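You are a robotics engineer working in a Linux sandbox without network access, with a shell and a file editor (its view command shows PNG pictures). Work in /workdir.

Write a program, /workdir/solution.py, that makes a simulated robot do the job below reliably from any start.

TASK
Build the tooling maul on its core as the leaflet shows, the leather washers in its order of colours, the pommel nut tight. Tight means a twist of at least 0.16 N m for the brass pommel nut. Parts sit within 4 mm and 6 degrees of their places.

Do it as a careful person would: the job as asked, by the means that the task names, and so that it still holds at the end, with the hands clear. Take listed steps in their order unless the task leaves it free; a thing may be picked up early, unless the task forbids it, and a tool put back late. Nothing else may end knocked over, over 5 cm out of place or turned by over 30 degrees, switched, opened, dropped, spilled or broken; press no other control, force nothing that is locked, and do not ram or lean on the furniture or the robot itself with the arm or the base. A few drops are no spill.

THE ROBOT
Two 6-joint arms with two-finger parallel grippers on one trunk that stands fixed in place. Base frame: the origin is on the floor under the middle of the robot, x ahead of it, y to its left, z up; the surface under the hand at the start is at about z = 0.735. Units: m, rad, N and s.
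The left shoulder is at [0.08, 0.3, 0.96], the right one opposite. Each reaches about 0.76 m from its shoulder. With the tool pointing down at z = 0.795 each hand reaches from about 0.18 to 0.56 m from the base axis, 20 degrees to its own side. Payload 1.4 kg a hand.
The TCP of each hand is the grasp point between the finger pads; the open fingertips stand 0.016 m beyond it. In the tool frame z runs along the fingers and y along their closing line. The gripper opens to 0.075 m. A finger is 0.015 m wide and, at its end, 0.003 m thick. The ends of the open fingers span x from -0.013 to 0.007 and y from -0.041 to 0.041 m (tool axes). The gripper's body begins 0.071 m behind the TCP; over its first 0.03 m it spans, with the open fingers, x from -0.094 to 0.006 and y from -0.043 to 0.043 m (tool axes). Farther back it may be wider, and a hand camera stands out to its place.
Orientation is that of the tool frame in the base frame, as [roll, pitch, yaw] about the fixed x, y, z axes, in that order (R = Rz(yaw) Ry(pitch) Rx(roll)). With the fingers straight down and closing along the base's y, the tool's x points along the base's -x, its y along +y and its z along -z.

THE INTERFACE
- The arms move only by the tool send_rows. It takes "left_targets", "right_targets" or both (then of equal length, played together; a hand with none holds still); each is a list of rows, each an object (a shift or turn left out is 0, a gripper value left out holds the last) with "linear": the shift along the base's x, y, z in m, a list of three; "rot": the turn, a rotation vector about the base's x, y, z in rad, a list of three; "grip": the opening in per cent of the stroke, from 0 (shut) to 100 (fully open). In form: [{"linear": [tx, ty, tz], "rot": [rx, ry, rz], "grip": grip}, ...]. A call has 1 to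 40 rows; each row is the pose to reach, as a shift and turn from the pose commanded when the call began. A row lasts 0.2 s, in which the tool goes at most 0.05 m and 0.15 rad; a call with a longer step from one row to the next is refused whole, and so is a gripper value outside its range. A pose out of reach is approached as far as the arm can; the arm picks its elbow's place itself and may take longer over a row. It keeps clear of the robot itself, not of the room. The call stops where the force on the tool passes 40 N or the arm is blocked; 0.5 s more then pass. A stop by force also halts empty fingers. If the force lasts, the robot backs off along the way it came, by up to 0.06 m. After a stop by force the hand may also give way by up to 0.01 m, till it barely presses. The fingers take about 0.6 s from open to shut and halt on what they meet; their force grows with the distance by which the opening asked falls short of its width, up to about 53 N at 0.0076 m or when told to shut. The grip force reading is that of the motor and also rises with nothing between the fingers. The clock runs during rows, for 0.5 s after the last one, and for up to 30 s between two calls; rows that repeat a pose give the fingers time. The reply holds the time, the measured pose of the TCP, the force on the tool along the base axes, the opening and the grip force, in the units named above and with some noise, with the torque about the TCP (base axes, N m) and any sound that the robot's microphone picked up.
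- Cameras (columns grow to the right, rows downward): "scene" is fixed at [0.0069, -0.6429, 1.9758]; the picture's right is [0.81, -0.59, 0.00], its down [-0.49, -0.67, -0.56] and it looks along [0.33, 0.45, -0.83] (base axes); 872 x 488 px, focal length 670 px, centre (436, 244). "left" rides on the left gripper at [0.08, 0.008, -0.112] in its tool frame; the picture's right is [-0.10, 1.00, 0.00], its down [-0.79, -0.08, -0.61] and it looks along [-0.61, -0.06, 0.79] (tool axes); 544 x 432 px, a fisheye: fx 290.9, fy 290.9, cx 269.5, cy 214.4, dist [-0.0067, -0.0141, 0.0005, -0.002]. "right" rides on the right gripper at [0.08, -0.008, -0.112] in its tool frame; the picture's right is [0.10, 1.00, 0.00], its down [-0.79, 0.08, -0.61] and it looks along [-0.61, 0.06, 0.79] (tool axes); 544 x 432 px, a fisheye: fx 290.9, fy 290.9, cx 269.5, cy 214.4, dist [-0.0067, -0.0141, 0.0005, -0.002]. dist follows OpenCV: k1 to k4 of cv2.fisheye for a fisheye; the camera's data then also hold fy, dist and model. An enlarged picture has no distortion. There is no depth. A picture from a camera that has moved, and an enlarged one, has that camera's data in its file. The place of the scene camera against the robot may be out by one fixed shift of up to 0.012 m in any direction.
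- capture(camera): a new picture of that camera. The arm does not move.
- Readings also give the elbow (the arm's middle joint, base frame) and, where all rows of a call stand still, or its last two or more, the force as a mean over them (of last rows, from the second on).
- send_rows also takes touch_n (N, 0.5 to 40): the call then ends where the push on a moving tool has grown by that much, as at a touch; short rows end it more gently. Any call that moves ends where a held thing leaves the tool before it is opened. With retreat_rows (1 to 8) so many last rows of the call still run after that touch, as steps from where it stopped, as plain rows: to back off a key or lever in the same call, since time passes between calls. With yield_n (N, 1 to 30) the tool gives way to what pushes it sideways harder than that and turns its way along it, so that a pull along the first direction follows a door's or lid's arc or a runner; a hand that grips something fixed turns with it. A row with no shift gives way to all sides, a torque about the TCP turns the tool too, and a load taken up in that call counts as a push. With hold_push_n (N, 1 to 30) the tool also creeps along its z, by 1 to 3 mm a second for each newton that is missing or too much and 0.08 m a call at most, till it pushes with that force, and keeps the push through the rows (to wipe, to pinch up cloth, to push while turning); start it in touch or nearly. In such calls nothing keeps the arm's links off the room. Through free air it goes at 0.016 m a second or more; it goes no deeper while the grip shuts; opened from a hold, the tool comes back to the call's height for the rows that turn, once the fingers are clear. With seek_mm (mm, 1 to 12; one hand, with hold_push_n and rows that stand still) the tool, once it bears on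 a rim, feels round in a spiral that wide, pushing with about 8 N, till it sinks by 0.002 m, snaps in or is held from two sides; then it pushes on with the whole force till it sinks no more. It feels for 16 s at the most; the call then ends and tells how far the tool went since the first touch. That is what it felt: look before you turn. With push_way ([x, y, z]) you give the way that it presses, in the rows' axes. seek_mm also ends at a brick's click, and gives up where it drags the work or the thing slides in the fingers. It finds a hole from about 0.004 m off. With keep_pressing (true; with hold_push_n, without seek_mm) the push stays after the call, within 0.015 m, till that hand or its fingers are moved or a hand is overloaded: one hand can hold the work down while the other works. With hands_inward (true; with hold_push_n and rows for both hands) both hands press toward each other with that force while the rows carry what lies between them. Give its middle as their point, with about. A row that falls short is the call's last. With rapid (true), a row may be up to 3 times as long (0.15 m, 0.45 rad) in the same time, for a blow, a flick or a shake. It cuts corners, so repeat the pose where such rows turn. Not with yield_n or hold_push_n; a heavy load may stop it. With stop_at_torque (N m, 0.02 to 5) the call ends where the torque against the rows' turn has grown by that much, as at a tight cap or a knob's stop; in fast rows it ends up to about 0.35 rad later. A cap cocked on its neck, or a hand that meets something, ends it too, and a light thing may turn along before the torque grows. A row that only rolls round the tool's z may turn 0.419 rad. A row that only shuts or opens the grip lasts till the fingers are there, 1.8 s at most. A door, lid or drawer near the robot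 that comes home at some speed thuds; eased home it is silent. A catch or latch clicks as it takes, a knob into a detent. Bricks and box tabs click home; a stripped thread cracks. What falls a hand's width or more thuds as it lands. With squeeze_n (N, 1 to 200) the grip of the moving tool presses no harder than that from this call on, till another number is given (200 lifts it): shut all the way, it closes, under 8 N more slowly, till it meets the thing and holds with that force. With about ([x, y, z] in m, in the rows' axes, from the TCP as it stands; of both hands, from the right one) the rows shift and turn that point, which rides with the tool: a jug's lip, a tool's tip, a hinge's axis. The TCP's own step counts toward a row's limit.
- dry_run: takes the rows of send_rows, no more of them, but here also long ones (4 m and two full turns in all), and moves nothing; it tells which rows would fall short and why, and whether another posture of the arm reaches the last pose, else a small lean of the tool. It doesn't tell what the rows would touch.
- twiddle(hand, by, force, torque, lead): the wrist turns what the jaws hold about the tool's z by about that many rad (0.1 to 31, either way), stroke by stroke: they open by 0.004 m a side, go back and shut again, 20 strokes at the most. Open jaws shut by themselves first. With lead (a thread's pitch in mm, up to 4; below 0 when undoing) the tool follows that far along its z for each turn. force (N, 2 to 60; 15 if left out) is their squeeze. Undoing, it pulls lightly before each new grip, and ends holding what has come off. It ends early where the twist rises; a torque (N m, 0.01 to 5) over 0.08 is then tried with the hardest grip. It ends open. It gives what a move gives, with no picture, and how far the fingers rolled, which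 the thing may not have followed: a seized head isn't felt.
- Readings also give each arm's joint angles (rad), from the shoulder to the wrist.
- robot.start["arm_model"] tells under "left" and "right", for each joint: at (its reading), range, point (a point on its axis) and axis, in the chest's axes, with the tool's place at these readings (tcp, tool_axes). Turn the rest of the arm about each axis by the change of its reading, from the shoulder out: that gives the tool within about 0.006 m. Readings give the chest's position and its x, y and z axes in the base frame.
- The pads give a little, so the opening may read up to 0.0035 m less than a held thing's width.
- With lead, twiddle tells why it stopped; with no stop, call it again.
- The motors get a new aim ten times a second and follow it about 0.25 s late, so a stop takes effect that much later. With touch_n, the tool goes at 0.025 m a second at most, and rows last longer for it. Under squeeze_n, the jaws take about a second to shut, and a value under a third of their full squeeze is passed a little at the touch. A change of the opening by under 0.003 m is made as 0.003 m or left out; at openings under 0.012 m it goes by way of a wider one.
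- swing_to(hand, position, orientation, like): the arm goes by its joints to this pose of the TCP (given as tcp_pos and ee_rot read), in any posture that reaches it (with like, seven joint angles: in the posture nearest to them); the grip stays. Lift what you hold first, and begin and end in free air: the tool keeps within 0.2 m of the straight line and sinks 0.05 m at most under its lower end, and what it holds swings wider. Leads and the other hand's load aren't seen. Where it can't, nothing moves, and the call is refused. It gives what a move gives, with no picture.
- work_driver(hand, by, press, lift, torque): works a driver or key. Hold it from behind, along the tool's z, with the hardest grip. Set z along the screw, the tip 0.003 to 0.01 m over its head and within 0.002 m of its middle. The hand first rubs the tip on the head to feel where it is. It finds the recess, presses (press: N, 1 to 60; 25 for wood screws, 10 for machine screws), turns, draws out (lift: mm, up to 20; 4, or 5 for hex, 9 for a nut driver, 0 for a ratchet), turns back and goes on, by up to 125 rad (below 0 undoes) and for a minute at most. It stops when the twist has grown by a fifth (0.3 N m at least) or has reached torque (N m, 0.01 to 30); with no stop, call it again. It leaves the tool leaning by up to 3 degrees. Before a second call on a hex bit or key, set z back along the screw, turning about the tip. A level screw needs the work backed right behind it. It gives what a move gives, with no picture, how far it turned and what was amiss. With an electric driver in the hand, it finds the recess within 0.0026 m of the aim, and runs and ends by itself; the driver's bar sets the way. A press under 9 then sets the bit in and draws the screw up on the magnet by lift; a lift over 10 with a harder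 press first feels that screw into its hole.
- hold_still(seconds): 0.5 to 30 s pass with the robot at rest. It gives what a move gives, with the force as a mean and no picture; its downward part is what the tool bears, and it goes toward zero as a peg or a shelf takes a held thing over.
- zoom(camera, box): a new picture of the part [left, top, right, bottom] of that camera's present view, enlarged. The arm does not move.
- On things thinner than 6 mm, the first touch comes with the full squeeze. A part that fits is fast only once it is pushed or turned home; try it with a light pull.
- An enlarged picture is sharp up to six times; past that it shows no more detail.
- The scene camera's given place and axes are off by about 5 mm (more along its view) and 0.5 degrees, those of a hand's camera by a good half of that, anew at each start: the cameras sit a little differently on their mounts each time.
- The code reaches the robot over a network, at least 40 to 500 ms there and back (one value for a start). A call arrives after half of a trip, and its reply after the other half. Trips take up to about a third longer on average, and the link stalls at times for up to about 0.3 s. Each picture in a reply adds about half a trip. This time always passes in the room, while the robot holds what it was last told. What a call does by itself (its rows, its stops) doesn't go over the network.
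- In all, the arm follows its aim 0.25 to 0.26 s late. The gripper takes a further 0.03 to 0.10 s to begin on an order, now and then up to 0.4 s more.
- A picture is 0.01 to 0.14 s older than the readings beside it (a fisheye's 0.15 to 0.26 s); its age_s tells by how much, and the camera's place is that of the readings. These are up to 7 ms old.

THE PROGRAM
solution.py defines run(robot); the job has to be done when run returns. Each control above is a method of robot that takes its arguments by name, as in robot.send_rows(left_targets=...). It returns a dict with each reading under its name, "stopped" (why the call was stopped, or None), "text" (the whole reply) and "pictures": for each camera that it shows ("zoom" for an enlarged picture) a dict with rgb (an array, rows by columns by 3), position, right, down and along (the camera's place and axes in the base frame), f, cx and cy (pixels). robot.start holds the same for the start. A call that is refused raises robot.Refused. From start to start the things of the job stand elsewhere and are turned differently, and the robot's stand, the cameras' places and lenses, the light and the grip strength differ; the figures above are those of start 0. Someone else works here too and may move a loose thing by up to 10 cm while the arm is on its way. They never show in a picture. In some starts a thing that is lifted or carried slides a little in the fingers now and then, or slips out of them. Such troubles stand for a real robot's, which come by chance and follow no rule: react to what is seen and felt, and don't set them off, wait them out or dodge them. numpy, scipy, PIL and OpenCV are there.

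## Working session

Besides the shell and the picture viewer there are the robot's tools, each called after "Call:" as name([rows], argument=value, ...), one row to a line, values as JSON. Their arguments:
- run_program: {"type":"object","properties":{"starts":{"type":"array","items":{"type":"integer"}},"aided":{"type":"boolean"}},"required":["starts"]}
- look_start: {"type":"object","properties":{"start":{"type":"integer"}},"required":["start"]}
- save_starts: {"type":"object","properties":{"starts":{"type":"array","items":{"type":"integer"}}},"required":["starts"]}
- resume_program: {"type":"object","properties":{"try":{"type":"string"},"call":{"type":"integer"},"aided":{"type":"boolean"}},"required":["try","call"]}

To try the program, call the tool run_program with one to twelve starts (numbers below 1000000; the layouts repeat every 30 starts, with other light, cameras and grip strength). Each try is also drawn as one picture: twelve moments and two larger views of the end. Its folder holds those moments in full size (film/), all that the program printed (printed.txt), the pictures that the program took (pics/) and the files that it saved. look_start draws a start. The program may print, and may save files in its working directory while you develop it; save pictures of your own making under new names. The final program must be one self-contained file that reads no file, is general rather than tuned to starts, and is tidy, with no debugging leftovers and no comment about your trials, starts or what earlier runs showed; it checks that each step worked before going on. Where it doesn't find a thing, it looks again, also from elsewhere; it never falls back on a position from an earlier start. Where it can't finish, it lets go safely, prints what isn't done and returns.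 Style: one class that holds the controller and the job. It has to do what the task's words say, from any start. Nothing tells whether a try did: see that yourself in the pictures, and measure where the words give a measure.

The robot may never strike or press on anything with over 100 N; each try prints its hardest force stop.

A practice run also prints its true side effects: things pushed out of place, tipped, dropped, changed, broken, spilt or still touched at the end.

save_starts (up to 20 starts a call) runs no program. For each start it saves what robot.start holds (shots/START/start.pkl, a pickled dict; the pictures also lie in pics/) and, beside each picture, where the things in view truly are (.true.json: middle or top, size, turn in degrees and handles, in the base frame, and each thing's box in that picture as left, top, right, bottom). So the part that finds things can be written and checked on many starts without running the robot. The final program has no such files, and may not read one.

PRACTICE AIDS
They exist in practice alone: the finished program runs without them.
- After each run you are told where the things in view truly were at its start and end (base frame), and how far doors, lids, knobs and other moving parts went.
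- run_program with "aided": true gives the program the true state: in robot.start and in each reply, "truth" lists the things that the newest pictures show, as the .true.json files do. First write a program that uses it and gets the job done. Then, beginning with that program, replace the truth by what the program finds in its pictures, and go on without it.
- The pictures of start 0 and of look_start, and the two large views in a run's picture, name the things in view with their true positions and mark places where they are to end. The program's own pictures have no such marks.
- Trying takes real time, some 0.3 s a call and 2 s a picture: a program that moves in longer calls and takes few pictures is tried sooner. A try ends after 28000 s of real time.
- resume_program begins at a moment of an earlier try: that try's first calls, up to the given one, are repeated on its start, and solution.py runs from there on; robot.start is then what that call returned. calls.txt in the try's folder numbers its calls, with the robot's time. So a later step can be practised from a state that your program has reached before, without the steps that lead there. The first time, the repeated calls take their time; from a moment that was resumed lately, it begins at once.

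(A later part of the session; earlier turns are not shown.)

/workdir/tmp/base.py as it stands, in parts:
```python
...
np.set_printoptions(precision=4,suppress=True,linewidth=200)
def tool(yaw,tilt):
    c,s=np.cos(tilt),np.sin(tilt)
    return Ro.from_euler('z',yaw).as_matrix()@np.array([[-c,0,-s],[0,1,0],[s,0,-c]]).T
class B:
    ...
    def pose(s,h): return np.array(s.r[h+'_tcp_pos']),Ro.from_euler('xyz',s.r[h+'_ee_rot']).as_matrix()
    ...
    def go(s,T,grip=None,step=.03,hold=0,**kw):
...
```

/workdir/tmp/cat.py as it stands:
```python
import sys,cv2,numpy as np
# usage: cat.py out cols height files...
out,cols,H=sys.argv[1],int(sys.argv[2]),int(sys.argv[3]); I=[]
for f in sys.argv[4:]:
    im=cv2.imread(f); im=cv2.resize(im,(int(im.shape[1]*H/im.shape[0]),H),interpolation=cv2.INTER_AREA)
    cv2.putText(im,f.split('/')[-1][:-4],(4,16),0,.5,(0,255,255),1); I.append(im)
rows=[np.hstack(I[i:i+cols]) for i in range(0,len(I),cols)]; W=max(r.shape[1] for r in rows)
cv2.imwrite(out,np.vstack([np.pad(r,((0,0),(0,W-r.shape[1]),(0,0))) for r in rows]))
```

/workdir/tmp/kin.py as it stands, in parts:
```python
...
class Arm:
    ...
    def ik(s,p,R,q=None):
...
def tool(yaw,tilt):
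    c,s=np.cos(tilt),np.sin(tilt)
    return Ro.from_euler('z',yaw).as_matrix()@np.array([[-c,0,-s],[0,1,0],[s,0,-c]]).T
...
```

View /workdir/tmp/z.png

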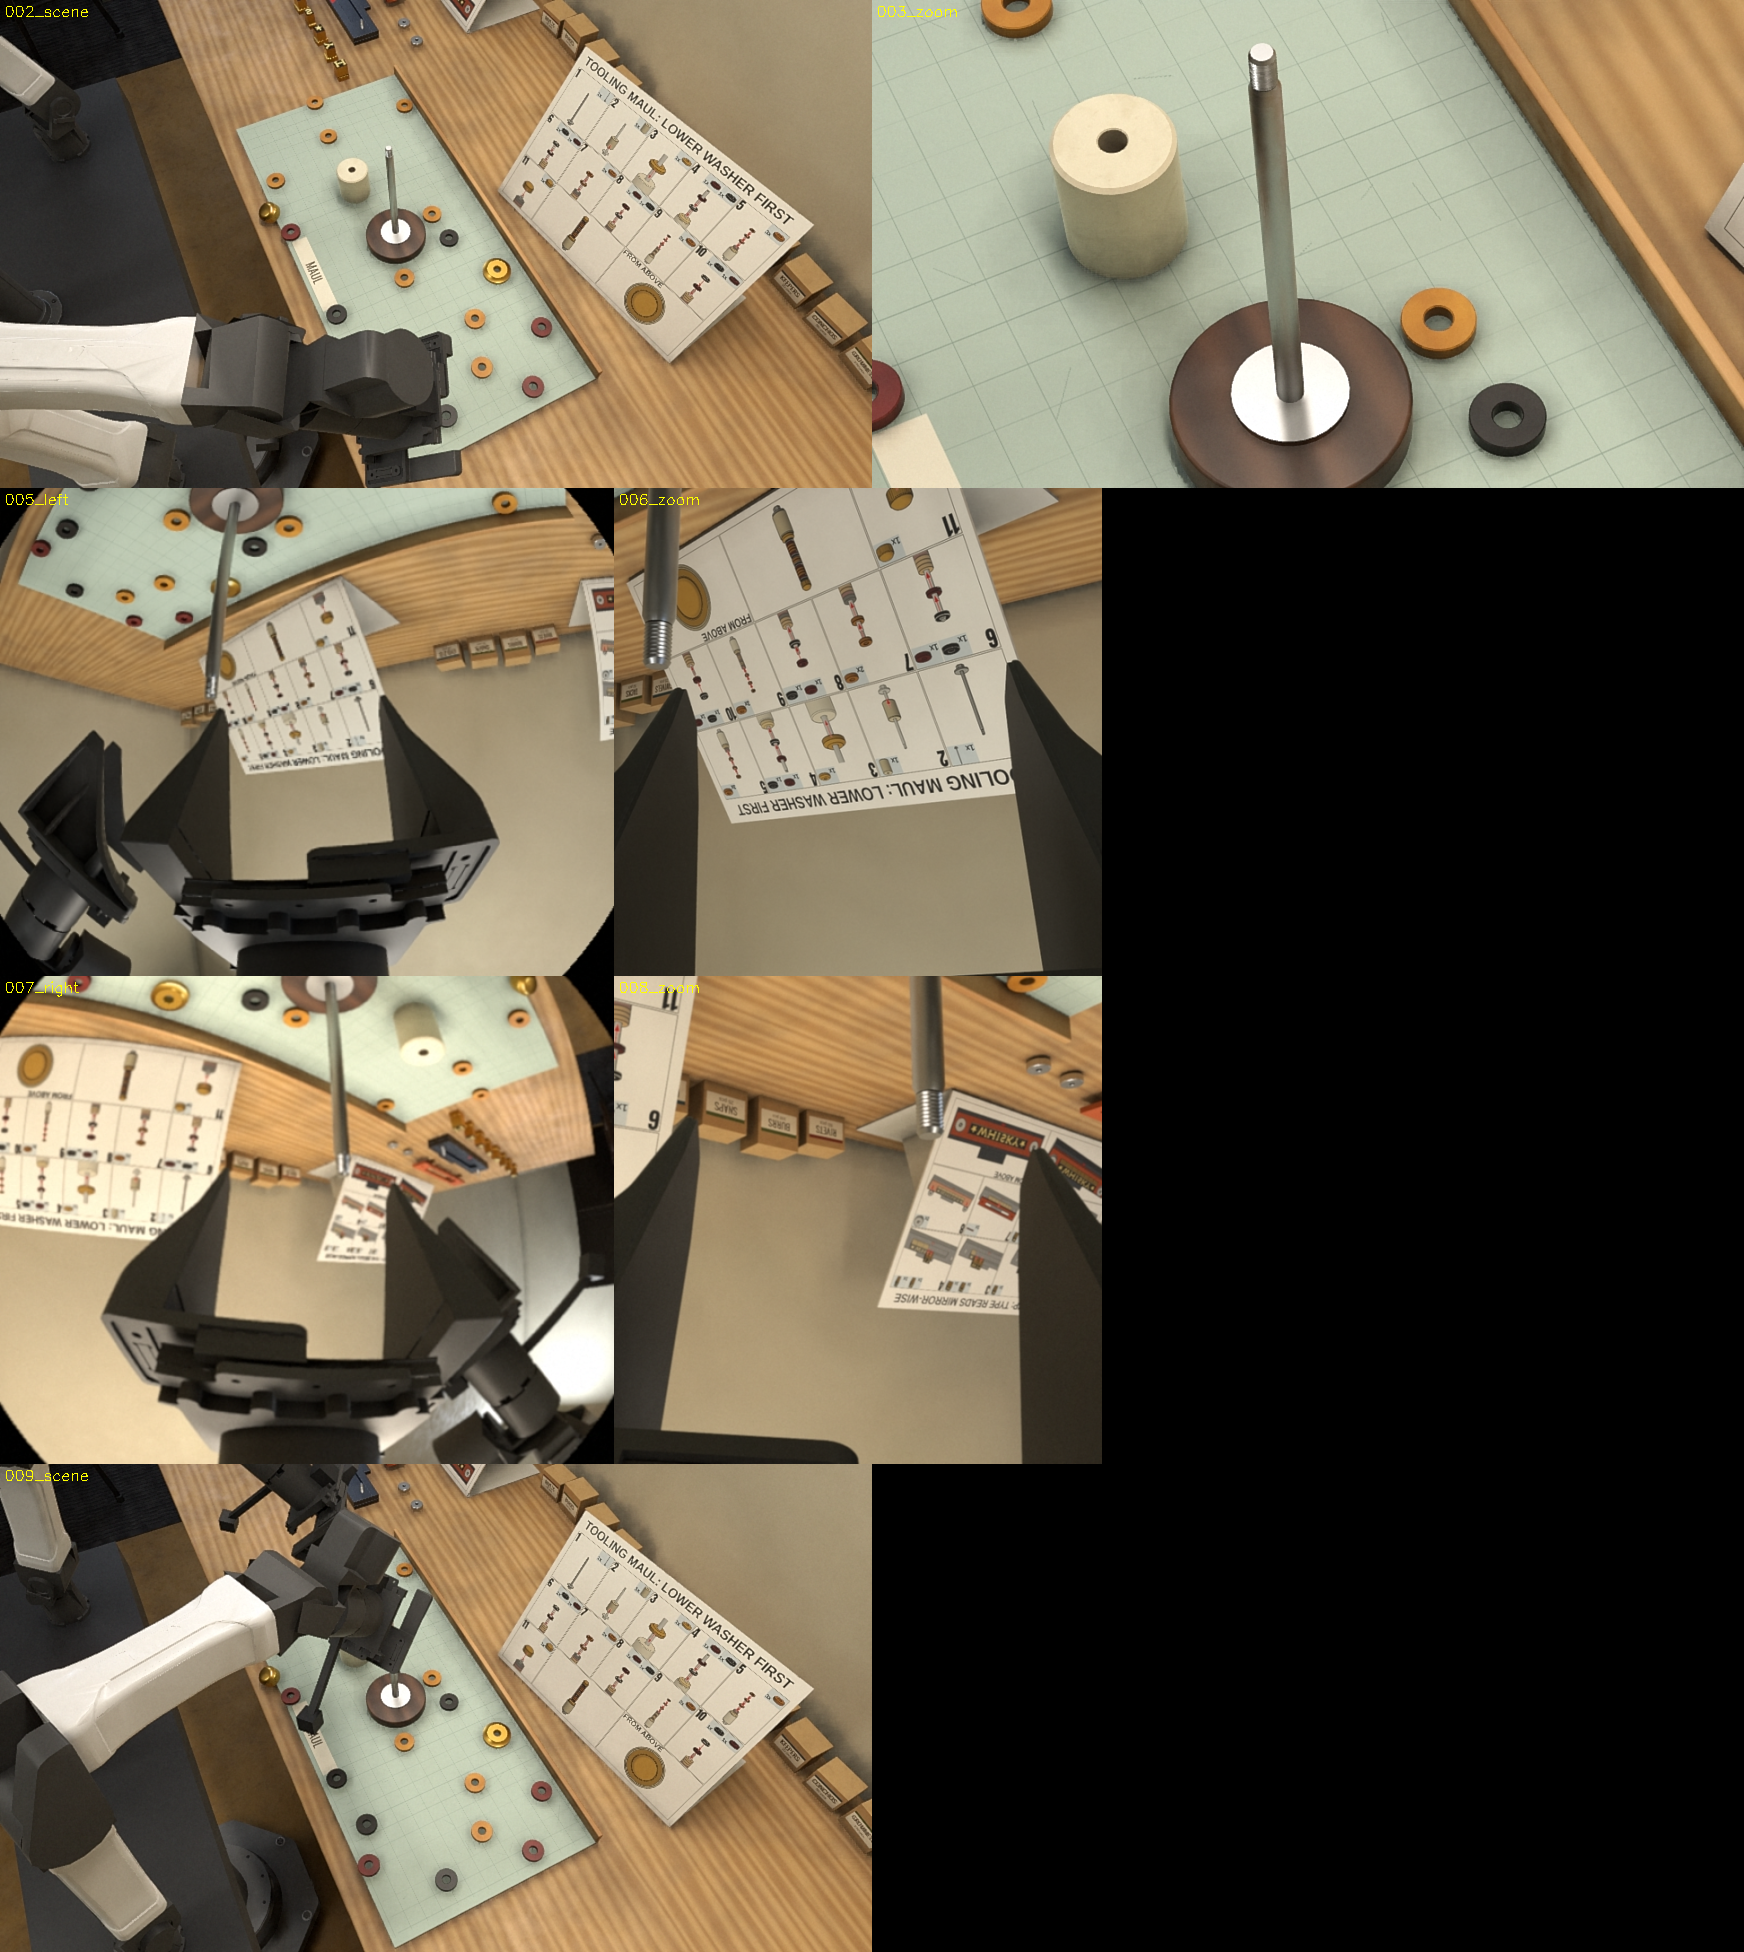

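```bash
cd /workdir; cat > tmp/t3.py <<'E'
import json,numpy as np,sys
sys.path.insert(0,'tmp')
from kin import *
c=json.load(open('runs/005_start6/pics/003_zoom.json'))
R=np.c_[c['right'],c['down'],c['along']];p=np.array(c['position'])
def ray(u,v): return R@[(u-c['cx'])/c['f'],(v-c['cy'])/c['f'],1]
def at(u,v,z): d=ray(u,v); return p+d*(z-p[2])/d[2]
print('tan',at(1438-872,317,.752),'blk',at(1507-872,415,.752),'head',at(1113-872,141,.81))
for z in(.765,.77,.775): print('base',z,at(418,391,z))
for z in np.arange(.97,1.01,.005): print('top',z,at(390,51,z))
d=np.linalg.norm(at(418,391,.77)-p); 
k=(at(418,391,.77)-p)@R[:,2]/c['f']; print('flange',118*k,'stand',242*k)
d=pickle.load(open('shots/0/start.pkl','rb'))
a=Arm(d['arm_model']['left'])
for r in(.5,.56,.62):
  for t in(30,40,50,60,70,80,90):
    ok=[]
    for sg in(1,-1):
        q=None
        for y in range(0,130,5):
            q,e=a.ik(np.array([.06+r,.3,1.0]),tool(sg*np.radians(y),np.radians(t)),q)
            if e>1e-3:break
            ok.append(sg*y)
    print(r,t,(min(ok),max(ok)) if ok else None,end=' | ')
  print()
E
python3 tmp/t3.py
```

```text
tan [ 0.565 -0.011  0.752] blk [ 0.569 -0.07   0.752] head [0.463 0.099 0.81 ]
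base 0.765 [ 0.487 -0.025  0.765]
base 0.77 [ 0.486 -0.028  0.77 ]
base 0.775 [ 0.485 -0.031  0.775]
top 0.97 [ 0.494 -0.013  0.97 ]
top 0.975 [ 0.493 -0.017  0.975]
top 0.98 [ 0.492 -0.021  0.98 ]
top 0.985 [ 0.49  -0.025  0.985]
top 0.99 [ 0.489 -0.029  0.99 ]
top 0.995 [ 0.487 -0.033  0.995]
top 1.0 [ 0.486 -0.037  1.   ]
top 1.005 [ 0.484 -0.041  1.005]
top 1.01 [ 0.483 -0.045  1.01 ]
flange 0.050053144078374155 stand 0.1026513632793775
0.5 30 (-50, 50) | 0.5 40 (-65, 65) | 0.5 50 (-70, 70) | 0.5 60 (-70, 70) | 0.5 70 (-70, 70) | 0.5 80 (-70, 70) | 0.5 90 (-65, 65) | 
0.56 30 None | 0.56 40 (-35, 35) | 0.56 50 (-55, 55) | 0.56 60 (-60, 60) | 0.56 70 (-65, 65) | 0.56 80 (-70, 70) | 0.56 90 (-70, 70) | 
0.62 30 None | 0.62 40 None | 0.62 50 (-25, 25) | 0.62 60 (-45, 45) | 0.62 70 (-55, 55) | 0.62 80 (-60, 60) | 0.62 90 (-70, 70) | 
```

```bash
cd /workdir; cat >> tmp/base.py <<'E'
FISH=dict(f=290.9,cx=269.5,cy=214.4)
def camof(b,h):
    c=b.robot.start['pictures'][h] if not hasattr(b,'c0') else b.c0[h]
    return c
MOUNT={'left':(np.array([.08,.008,-.112]),np.array([[-.1,1,0],[-.79,-.08,-.61],[-.61,-.06,.79]]).T),'right':(np.array([.08,-.008,-.112]),np.array([[.1,1,0],[-.79,.08,-.61],[-.61,.06,.79]]).T)}
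def zoom(b,h,X,rad):
    p,R=b.pose(h); t,M=MOUNT[h]
    v=(np.array(X)-p-R@t)@(R@M); r=np.hypot(*v[:2]); th=np.arctan2(r,v[2])
    u=np.array([269.5,214.4])+290.9*th*v[:2]/r; w=290.9*rad/np.linalg.norm(v)
    box=[int(max(0,u[0]-w)),int(max(0,u[1]-w)),int(min(543,u[0]+w)),int(min(431,u[1]+w))]
    r=b.robot.zoom(camera=h,box=box); c=r['pictures']['zoom']; print('zoom',h,box,c['f'],c['cx'],c['cy'])
    return c
def radial(h,X): return np.arctan2(X[1]-(.3 if h=='left' else -.3),X[0]-.06)
E
cat tmp/base.py > solution.py; cat >> solution.py <<'E'
def run(robot):
    b=B(robot)
    L={'left':([.36,.42,1.02],tool(0.3,.7))}
    nut=np.array([.345,.10,.752]); guard=np.array([.624,-.181,.75]); head=np.array([.476,.082,.777])
    for h,X,t,dz,rad in(('left',nut,.2,.05,.035),('left',nut,.7,.03,.035),('left',head,.7,.08,.06),('right',guard,.7,.04,.04),('right',guard,.7,.025,.04)):
        R=tool(radial(h,X),t)
        b.go({h:(b.cmd[h][0]+[0,0,.04],b.cmd[h][1])})
        b.go({h:(X+[0,0,.1],R)})
        b.go({h:(X+[0,0,dz],R)},hold=2)
        zoom(b,h,X,rad)
        robot.capture(camera=h)
    b.go({'right':([.5,-.2,.9],tool(0,.7))})
    b.go({'left':([.4,.2,.9],tool(0,.7))})
    b.go({'right':([.36,-.12,1.02],tool(0,.7)),'left':([.36,.03,1.04],tool(-1.4,.9))},hold=2)
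    robot.capture(camera='left')
    zoom(b,'left',b.pose('right')[0],.04)
    zoom(b,'left',b.pose('right')[0]+[-.06,0,.06],.14)
E
```

```text
(no output)
```

Call:
run_program(starts=[6])

```text
start 6: the program ran to its end; ended at 31 s after 31 calls; force stops 0; side effects: none; picture: runs/006_start6/film.png
truly, at the start (base frame, m): cream maul head middle [0.476, 0.082, 0.777], turned -59.0 degrees; brass guard middle [0.624, -0.181, 0.75], turned 149.0 degrees; black leather washer middle [0.351, -0.134, 0.748], turned -22.0 degrees; burgundy leather washer middle [0.573, -0.381, 0.748], turned 137.0 degrees; tan leather washer middle [0.489, 0.32, 0.748], turned 23.0 degrees; tan leather washer middle [0.548, -0.242, 0.748], turned 158.0 degrees; tan leather washer middle [0.478, -0.123, 0.748], turned -13.0 degrees; burgundy leather washer middle [0.34, -0.289, 0.748], turned -103.0 degrees; black leather washer middle [0.582, -0.086, 0.748], turned 132.0 degrees; tan leather washer middle [0.578, -0.028, 0.748], turned 66.0 degrees; tan leather washer middle [0.48, 0.225, 0.748], turned 163.0 degrees; black leather washer middle [0.363, -0.228, 0.748], turned -142.0 degrees; burgundy leather washer middle [0.637, -0.303, 0.748], turned 179.0 degrees; tan leather washer middle [0.647, 0.232, 0.748], turned 178.0 degrees; tan leather washer middle [0.518, -0.319, 0.748], turned 60.0 degrees; tan leather washer middle [0.353, 0.168, 0.748], turned -48.0 degrees
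truly, at the end (base frame, m): cream maul head middle [0.476, 0.082, 0.777], turned -59.0 degrees; brass guard middle [0.624, -0.181, 0.75], turned 149.0 degrees; black leather washer middle [0.351, -0.134, 0.748], turned -22.0 degrees; burgundy leather washer middle [0.573, -0.381, 0.748], turned 137.0 degrees; tan leather washer middle [0.489, 0.32, 0.748], turned 23.0 degrees; tan leather washer middle [0.548, -0.242, 0.748], turned 158.0 degrees; tan leather washer middle [0.478, -0.123, 0.748], turned -13.0 degrees; burgundy leather washer middle [0.34, -0.289, 0.748], turned -103.0 degrees; black leather washer middle [0.582, -0.086, 0.748], turned 132.0 degrees; tan leather washer middle [0.578, -0.028, 0.748], turned 66.0 degrees; tan leather washer middle [0.48, 0.225, 0.748], turned 163.0 degrees; black leather washer middle [0.363, -0.228, 0.748], turned -142.0 degrees; burgundy leather washer middle [0.637, -0.303, 0.748], turned 179.0 degrees; tan leather washer middle [0.647, 0.232, 0.748], turned 178.0 degrees; tan leather washer middle [0.518, -0.319, 0.748], turned 60.0 degrees; tan leather washer middle [0.353, 0.168, 0.748], turned -48.0 degrees
.852] err mm [-1.1  0.4  0.6] deg [-0.13  0.16 -0.08] F [-0.4, 1.5, 1.9] w 0.0749 None [] 3.2 0.5
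go left [0.345 0.1   0.802] err mm [-0.5  0.   2. ] deg [-0.13  0.16  0.03] F [-0.2, 0.3, 1.7] w 0.0749 None [] 4.7 0.3
zoom left [211, 85, 326, 199] 1259.0 276.6 610.7
go left [0.345 0.1   0.842] err mm [-0.6  0.4 -1.2] deg [-0.13  0.16  0.03] F [2.1, -1.8, -1.9] w 0.0749 None [] 6.1 0.2
go left [0.345 0.1   0.852] err mm [-0.1  0.  -0.4] deg [0.24 0.46 0.13] F [4.5, -2.5, -0.4] w 0.0749 None [] 7.7 0.4
go left [0.345 0.1   0.782] err mm [ 0.  -0.9  1.4] deg [0.11 0.27 0.07] F [-0.2, 0.6, 2.7] w 0.0749 None [] 9.4 0.3
zoom left [198, 75, 335, 213] 1028.6 283.9 548.9
go left [0.345 0.1   0.822] err mm [ 0.5 -0.9 -0.2] deg [0.01 0.13 0.07] F [0.3, 0.1, -3.3] w 0.0749 None [] 10.8 0.2
go left [0.476 0.082 0.877] err mm [-0.6  0.1  0.5] deg [-0.21 -0.34 -0.19] F [-4.6, 2.0, -0.8] w 0.0749 None [] 12.5 0.3
go left [0.476 0.082 0.857] err mm [-1.5  0.8  1.3] deg [-0.08 -0.09 -0.19] F [-0.6, -0.7, 0.8] w 0.0749 None [] 13.7 0.3
zoom left [162, 0, 359, 170] 606.5 299.6 617.5
go right [ 0.3995 -0.2995  0.9246] err mm [ 0.1 -0.4 -1.7] deg [-0.    0.06 -0.  ] F [0.2, 0.5, -2.4] w 0.0749 None [] 15.1 0.2
go right [ 0.624 -0.181  0.85 ] err mm [-1.9 -0.2  1.5] deg [0.26 0.17 0.05] F [-5.7, -1.5, 0.4] w 0.0749 None [] 17.5 0.5
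go right [ 0.624 -0.181  0.79 ] err mm [-0.6  0.4  2.6] deg [ 0.31 -0.05  0.05] F [-0.7, -0.1, 2.6] w 0.0749 None [] 19.0 0.4
zoom right [197, 50, 348, 201] 890.2 260.4 584.6
go right [ 0.624 -0.181  0.83 ] err mm [-0.1  0.3 -2.2] deg [ 0.31 -0.05  0.05] F [0.1, -0.1, -3.2] w 0.0749 None [] 20.4 0.2
go right [ 0.624 -0.181  0.85 ] err mm [ 0.1  0.4 -2.4] deg [ 0.31 -0.05  0.05] F [-0.1, -0.5, -1.9] w 0.0749 None [] 21.2 0.2
go right [ 0.624 -0.181  0.775] err mm [-0.2  0.7  1.6] deg [0.28 0.06 0.17] F [-2.6, -0.3, 1.7] w 0.0749 None [] 22.9 0.3
zoom right [191, 74, 350, 232] 886.9 268.2 484.5
go right [ 0.5 -0.2  0.9] err mm [0.3 0.1 0.7] deg [ 0.16 -0.11  0.45] F [4.6, 1.1, -1.2] w 0.0749 None [] 25.1 0.4
go left [0.4 0.2 0.9] err mm [ 1.8 -2.3  0.7] deg [ 0.02 -0.11 -0.36] F [3.7, -1.8, -0.9] w 0.0749 None [] 26.7 0.3
go right [ 0.36 -0.12  1.02] err mm [ 0.5  1.5 -1.2] deg [0.16 0.29 0.4 ] F [0.3, -0.3, -2.0] w 0.0749 None [] 30.1 0.6
go left [0.36 0.03 1.04] err mm [ 1.4  0.2 -0.2] deg [ 0.03 -0.2   0.45] F [1.0, -0.4, 0.9] w 0.0749 None [] 30.1 0.6
zoom left [208, 152, 289, 233] 1900.5 414.2 420.3
zoom left [53, 118, 333, 398] 377.2 445.8 165.5
```

```bash
cd /workdir; P=runs/006_start6/pics; python3 tmp/cat.py tmp/z.png 4 420 $P/*zoom.png $(ls $P/*left.png | tail -1)
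```

```text
(no output)
```

View /workdir/tmp/z.png

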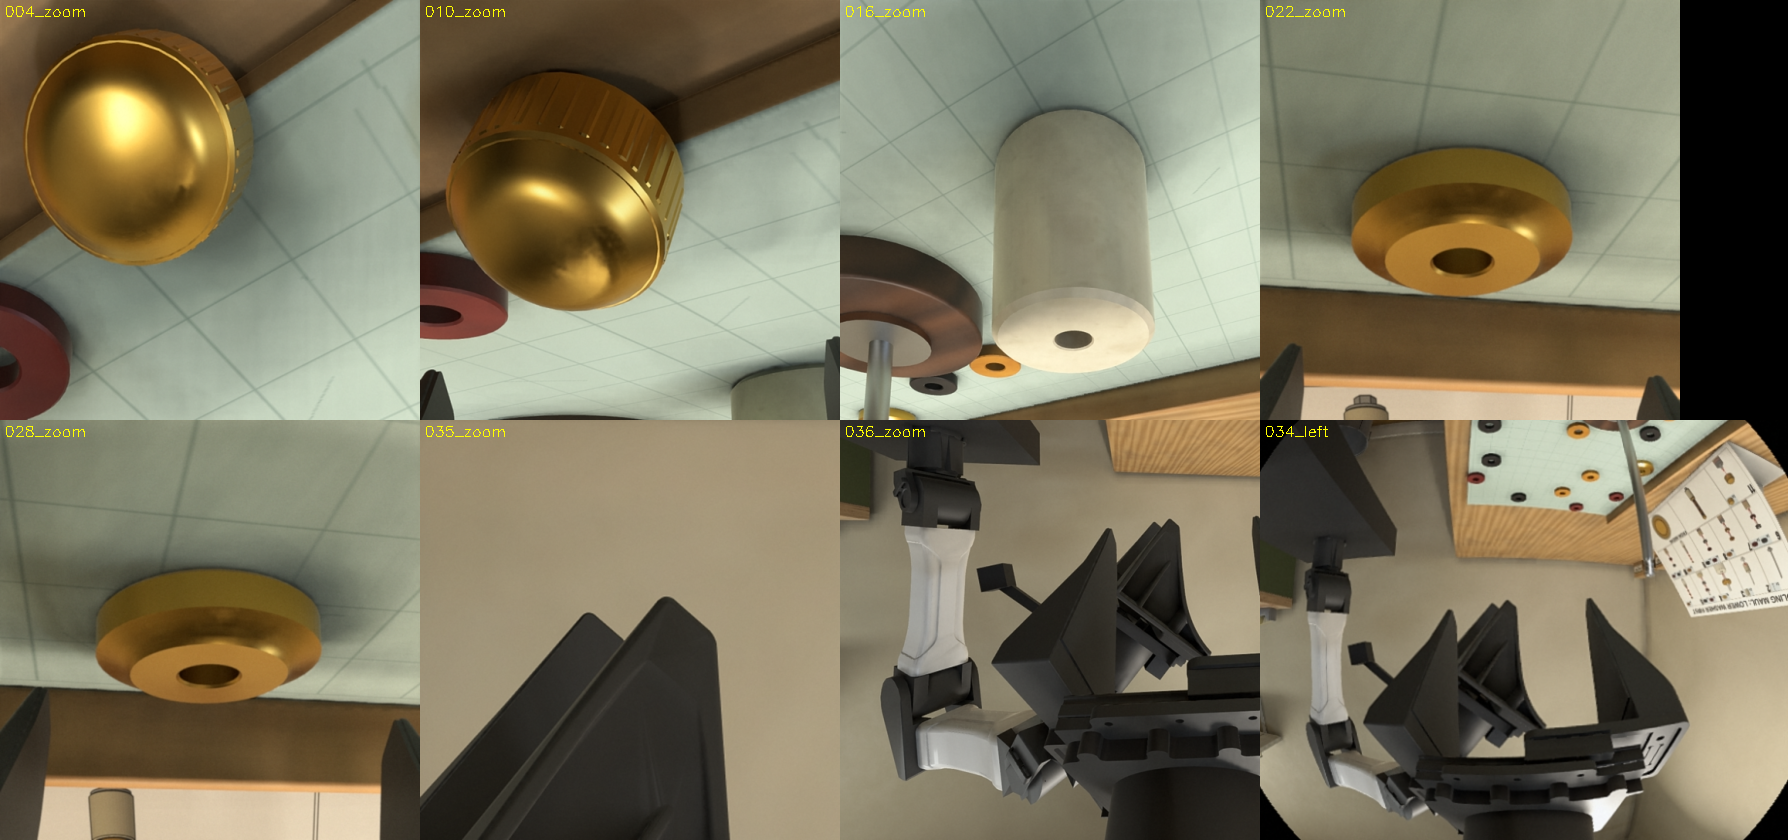

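```bash
cd /workdir; python3 - <<'E'
s=open('tmp/base.py').read()
s=s.replace("def tool(yaw","_LOG=open('log.txt','w')\nimport builtins\ndef print(*a): builtins.print(*a,file=_LOG,flush=True)\ndef tool(yaw",1)
open('tmp/base.py','w').write(s)
E
cat tmp/base.py > solution.py; cat >> solution.py <<'E'
def run(robot):
    b=B(robot)
    for h,X,zc,w,rad in(('right',[.363,-.228,.744],.016,34,.03),('right',[.518,-.319,.744],.016,34,.03),('right',[.573,-.381,.744],.016,34,.03),('right',[.624,-.181,.744],.016,48,.035),('left',[.476,.082,.744],.055,55,.05)):
        X=np.array(X);y=radial(h,X);R=tool(y,.7); u=np.array([np.cos(y),np.sin(y),0])
        G=X-.0065*u+[0,0,zc]
        b.go({h:(G+[0,0,.08],R)},grip=100)
        b.go({h:(G+[0,0,.02],R)},hold=1)
        zoom(b,h,X+[0,0,.004 if w<50 else .033],rad)
        if w<50:
            b.go({h:(G+[0,0,-.012],R)},step=.004,touch_n=4)
            print(b.r['text'].split('\n')[0:2], b.r['text'][-300:])
            b.cmd[h]=(b.pose(h)[0],R)
        else: b.go({h:(G,R)})
        G=b.cmd[h][0]
        b.go({h:(G,R)},grip=0,hold=3)
        print(b.r[h+'_gripper_force'])
        b.go({h:(G+[0,0,.05],R)},hold=1)
        zoom(b,h,b.pose(h)[0]+.0065*u-[0,0,.012],rad)
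        b.go({h:(G+[0,0,.001],R)},hold=1)
        b.go({h:(G+[0,0,.001],R)},grip=100,hold=2)
        b.go({h:(G+[0,0,.08],R)})
E
```

```text
(no output)
```

Call:
run_program(starts=[6])

```text
start 6: the program ran to its end; ended at 62 s after 50 calls; force stops 0; side effects: none; picture: runs/007_start6/film.png
truly, at the start (base frame, m): cream maul head middle [0.476, 0.082, 0.777], turned -59.0 degrees; brass guard middle [0.624, -0.181, 0.75], turned 149.0 degrees; black leather washer middle [0.351, -0.134, 0.748], turned -22.0 degrees; burgundy leather washer middle [0.573, -0.381, 0.748], turned 137.0 degrees; tan leather washer middle [0.489, 0.32, 0.748], turned 23.0 degrees; tan leather washer middle [0.548, -0.242, 0.748], turned 158.0 degrees; tan leather washer middle [0.478, -0.123, 0.748], turned -13.0 degrees; burgundy leather washer middle [0.34, -0.289, 0.748], turned -103.0 degrees; black leather washer middle [0.582, -0.086, 0.748], turned 132.0 degrees; tan leather washer middle [0.578, -0.028, 0.748], turned 66.0 degrees; tan leather washer middle [0.48, 0.225, 0.748], turned 163.0 degrees; black leather washer middle [0.363, -0.228, 0.748], turned -142.0 degrees; burgundy leather washer middle [0.637, -0.303, 0.748], turned 179.0 degrees; tan leather washer middle [0.647, 0.232, 0.748], turned 178.0 degrees; tan leather washer middle [0.518, -0.319, 0.748], turned 60.0 degrees; tan leather washer middle [0.353, 0.168, 0.748], turned -48.0 degrees
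truly, at the end (base frame, m): cream maul head middle [0.473, 0.082, 0.777], turned -59.0 degrees; brass guard middle [0.625, -0.171, 0.75], turned 146.0 degrees; black leather washer middle [0.351, -0.134, 0.748], turned -22.0 degrees; burgundy leather washer middle [0.572, -0.379, 0.748], turned 145.0 degrees; tan leather washer middle [0.489, 0.32, 0.748], turned 23.0 degrees; tan leather washer middle [0.548, -0.242, 0.748], turned 158.0 degrees; tan leather washer middle [0.478, -0.123, 0.748], turned -12.0 degrees; burgundy leather washer middle [0.34, -0.289, 0.748], turned -103.0 degrees; black leather washer middle [0.582, -0.086, 0.748], turned 132.0 degrees; tan leather washer middle [0.578, -0.028, 0.748], turned 67.0 degrees; tan leather washer middle [0.48, 0.225, 0.748], turned 163.0 degrees; black leather washer middle [0.363, -0.226, 0.748], turned -147.0 degrees; burgundy leather washer middle [0.637, -0.303, 0.748], turned 179.0 degrees; tan leather washer middle [0.647, 0.232, 0.748], turned 178.0 degrees; tan leather washer middle [0.573, -0.336, 0.748], turned 62.0 degrees; tan leather washer middle [0.353, 0.168, 0.748], turned -48.0 degrees
```

```bash
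cd /workdir; ls runs/007_start6; cut -c1-190 runs/007_start6/log.txt | grep -v "joint\|chest\|elbow"; P=runs/007_start6/pics; python3 tmp/cat.py tmp/z.png 4 450 $P/*zoom.png
```

```text
calls.txt
film
film.png
log.txt
pics
printed.txt
solution.py
go right [ 0.3567 -0.2295  0.84  ] err mm [ 0.3239  0.5027 -0.1   ] deg [-0.08  0.22  0.28] F [3.2, -0.5, -1.3] w 0.0749 None [] 2.0 0.4
go right [ 0.3567 -0.2295  0.78  ] err mm [-0.5761  0.7027  0.4   ] deg [-0.03 -0.01  0.28] F [-0.7, 0.2, 2.9] w 0.0749 None [] 3.3 0.3
zoom right [214, 92, 327, 205] 1286.1 266.8 585.3
go right [ 0.3567 -0.2295  0.748 ] err mm [ 1.3239 -0.1973 13.5   ] deg [-0.19 -0.46  0.12] F [1.3, 0.0, -3.0] w 0.0749 stopped in row 7 (right hand): the force on the tool changed by as muc
['time_s: 5.6', 'left_tcp_pos: [0.3999, 0.3001, 0.8854]'] the tool's z of: [2.094, -2.094]
stopped in row 7 (right hand): the force on the tool changed by as much as was asked; the commanded pose now lies on the row's line, as far along as the tool got
go right [ 0.358  -0.2297  0.7615] err mm [-1.5  0.1 -0.5] deg [-0.21 -0.17  0.21] F [1.1, 0.4, 0.4] w 0.0301 None [] 7.4 1.6
59.9
go right [ 0.358  -0.2297  0.8115] err mm [-1.9  0.2  0. ] deg [-0.2  -0.22  0.33] F [-0.8, 0.4, -3.0] w 0.0301 None [] 8.6 0.7
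zoom right [210, 125, 329, 244] 1268.4 271.8 410.7
go right [ 0.358  -0.2297  0.7625] err mm [-2.1 -0.8  0.2] deg [-0.24 -0.06  0.15] F [-0.2, 0.3, 2.1] w 0.0301 None [] 10.1 0.5
go right [ 0.358  -0.2297  0.7625] err mm [-1.7 -0.5  0.3] deg [-0.15 -0.04  0.23] F [-0.3, 0.0, 0.0] w 0.0749 None [] 12.1 0.6
go right [ 0.358  -0.2297  0.8415] err mm [-1.8 -0.5 -1.5] deg [-0.24 -0.06  0.15] F [-0.4, 0.8, -3.8] w 0.0749 None [] 13.3 0.4
go right [ 0.5115 -0.3187  0.84  ] err mm [-0.1056  0.2306  0.6   ] deg [ 0.02 -0.29  0.7 ] F [-3.6, 1.1, -0.2] w 0.0749 None [] 15.2 0.4
go right [ 0.5115 -0.3187  0.78  ] err mm [-1.1056  0.7306  1.1   ] deg [ 0.02 -0.06  0.59] F [-0.4, 0.5, 1.6] w 0.0749 None [] 16.4 0.6
zoom right [215, 92, 326, 204] 1298.6 266.8 590.4
go right [ 0.5115 -0.3187  0.748 ] err mm [ 1.6944  0.4306 14.4   ] deg [-0.27 -0.79  0.47] F [0.1, 0.1, -1.4] w 0.0749 stopped in row 8 (right hand): the force on the tool changed by as muc
['time_s: 18.7', 'left_tcp_pos: [0.3999, 0.3001, 0.8854]'] the tool's z of: [2.094, -2.094]
stopped in row 8 (right hand): the force on the tool changed by as much as was asked; the commanded pose now lies on the row's line, as far along as the tool got
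go right [ 0.5132 -0.3183  0.7624] err mm [-3.  -0.3 -1.7] deg [-0.07 -0.11  0.22] F [2.3, 0.2, -0.9] w 0.0 None [] 20.6 0.8
45.7
go right [ 0.5132 -0.3183  0.8124] err mm [-2.3 -0.2 -1.6] deg [-0.08 -0.28  0.33] F [3.4, -1.0, -2.0] w 0.0 None [] 21.8 0.2
zoom right [210, 125, 329, 244] 1268.4 271.8 410.7
go right [ 0.5132 -0.3183  0.7634] err mm [-3.1 -0.4  0.1] deg [-0.08 -0.17  0.22] F [-1.6, 0.6, 2.3] w 0.0 None [] 23.2 0.3
go right [ 0.5132 -0.3183  0.7634] err mm [-3.1  0.2 -0.3] deg [-0.16 -0.11  0.32] F [-2.7, 0.4, 2.0] w 0.0749 None [] 24.9 0.3
go right [ 0.5132 -0.3183  0.8424] err mm [-2.6 -1.  -2.4] deg [-0.16 -0.11  0.15] F [1.2, -0.5, -2.5] w 0.0749 None [] 26.1 0.3
go right [ 0.5666 -0.38    0.84  ] err mm [-2.3795 -1.1138  1.5   ] deg [-0.2  -0.26  0.15] F [-5.4, 1.7, 0.3] w 0.0749 None [] 27.3 0.2
go right [ 0.5666 -0.38    0.78  ] err mm [-3.8795 -2.2138  1.    ] deg [-0.14  0.14  0.04] F [0.5, -0.2, 0.5] w 0.0749 None [] 28.6 0.2
zoom right [222, 95, 332, 206] 1312.9 234.5 581.9
go right [ 0.5666 -0.38    0.748 ] err mm [-0.9795 -1.7138 16.5   ] deg [-0.14 -0.44  0.23] F [3.1, -0.9, -0.3] w 0.0749 stopped in row 7 (right hand): the force on the tool changed by as mu
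['time_s: 30.7', 'left_tcp_pos: [0.3999, 0.3001, 0.8854]'] the tool's z of: [2.094, -2.094]
stopped in row 7 (right hand): the force on the tool changed by as much as was asked; the commanded pose now lies on the row's line, as far along as the tool got
go right [ 0.5656 -0.3817  0.7645] err mm [0.6 0.8 1.1] deg [-0.02 -0.58  0.23] F [-1.3, -0.2, -0.6] w 0.0297 None [] 32.6 1.7
60.4
go right [ 0.5656 -0.3817  0.8145] err mm [-2.2  1.6 -2.9] deg [0.09 0.1  0.29] F [5.3, -0.7, -1.6] w 0.0297 None [] 33.9 0.6
zoom right [210, 125, 329, 244] 1268.4 271.8 410.7
go right [ 0.5656 -0.3817  0.7655] err mm [-1.9  1.5 -0.1] deg [ 0.07 -0.01  0.23] F [-2.9, 1.3, 1.5] w 0.0297 None [] 35.3 0.5
go right [ 0.5656 -0.3817  0.7655] err mm [-1.9  1.4 -0.1] deg [ 0.16 -0.02  0.25] F [-1.9, -0.6, 2.1] w 0.0749 None [] 37.0 0.6
go right [ 0.5656 -0.3817  0.8445] err mm [-1.8  1.6 -2.4] deg [ 0.16 -0.02  0.25] F [-0.1, 0.8, -2.6] w 0.0749 None [] 38.2 0.4
go right [ 0.6176 -0.1823  0.84  ] err mm [-1.04    1.5419  0.2   ] deg [ 0.01 -0.41 -0.08] F [-6.8, -0.2, 0.7] w 0.0749 None [] 40.2 0.4
go right [ 0.6176 -0.1823  0.78  ] err mm [-2.14    1.5419  2.2   ] deg [ 0.09 -0.1   0.04] F [0.1, -0.7, 2.1] w 0.0749 None [] 41.5 0.3
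zoom right [203, 81, 333, 211] 1102.5 278.3 556.8
go right [ 0.6176 -0.1823  0.748 ] err mm [-2.84    1.4419 24.8   ] deg [0.07 0.01 0.04] F [4.0, 0.0, -1.8] w 0.0749 stopped in row 4 (right hand): the force on the tool changed by as much a
['time_s: 43.0', 'left_tcp_pos: [0.3999, 0.3001, 0.8854]'] the tool's z of: [2.094, -2.094]
stopped in row 4 (right hand): the force on the tool changed by as much as was asked; the commanded pose now lies on the row's line, as far along as the tool got
go right [ 0.6148 -0.1809  0.7728] err mm [ 1.2 -2.1  0.8] deg [-0.54 -0.11 -0.37] F [1.3, 0.2, 0.0] w 0.0 None [] 44.9 0.7
44.2
go right [ 0.6148 -0.1809  0.8228] err mm [ 0.6 -1.7 -0.1] deg [-0.43 -0.21 -0.24] F [3.5, 0.9, -1.9] w 0.0 None [] 46.1 0.3
zoom right [201, 116, 339, 254] 1078.7 269.8 390.4
go right [ 0.6148 -0.1809  0.7738] err mm [ 0.2 -1.   2.7] deg [-0.48  0.02 -0.24] F [-2.5, -1.4, 2.1] w 0.0 None [] 47.5 0.3
go right [ 0.6148 -0.1809  0.7738] err mm [-0.1  0.   1.7] deg [-0.26 -0.17  0.02] F [-3.4, -1.1, 0.8] w 0.0745 None [] 49.2 0.3
go right [ 0.6148 -0.1809  0.8528] err mm [ 1.  -0.3 -2.3] deg [-0.28 -0.06 -0.03] F [-1.4, -0.7, -3.5] w 0.0745 None [] 50.4 0.3
go left [0.4702 0.085  0.879 ] err mm [0.2574 0.0829 1.6   ] deg [-0.36  0.32  0.07] F [-2.4, 0.9, 2.0] w 0.0749 None [] 52.6 0.4
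go left [0.4702 0.085  0.819 ] err mm [-1.0426  0.3829  1.4   ] deg [-0.36  0.32  0.07] F [-1.1, -0.8, 2.2] w 0.0749 None [] 53.9 0.2
zoom left [175, 41, 356, 221] 731.9 284.8 524.7
go left [0.4702 0.085  0.799 ] err mm [-1.4426 -0.1171  1.7   ] deg [-0.23  0.38  0.15] F [-1.8, 0.5, 2.7] w 0.0749 None [] 54.9 0.2
go left [0.4702 0.085  0.799 ] err mm [-0.5426  0.7829  1.2   ] deg [0.04 0.11 0.28] F [-0.7, 0.3, 0.1] w 0.0542 None [] 56.5 1.2
59.1
go left [0.4702 0.085  0.849 ] err mm [-2.9426  1.7829 -3.4   ] deg [0.47 0.86 0.19] F [1.3, -0.8, -4.2] w 0.0542 None [] 57.8 0.6
zoom left [170, 86, 367, 284] 715.7 274.9 358.3
go left [0.4702 0.085  0.8   ] err mm [-2.8426  1.6829  0.    ] deg [0.5  0.9  0.26] F [-0.9, 0.7, 4.4] w 0.0542 None [] 59.2 0.7
go left [0.4702 0.085  0.8   ] err mm [-1.7426  0.0829  0.6   ] deg [0.25 0.32 0.24] F [-0.2, -0.1, 2.6] w 0.0749 None [] 60.6 0.7
go left [0.4702 0.085  0.879 ] err mm [-0.0426 -0.1171 -1.2   ] deg [ 0.06 -0.03  0.18] F [0.7, 1.1, -2.4] w 0.0749 None [] 61.9 0.4
```

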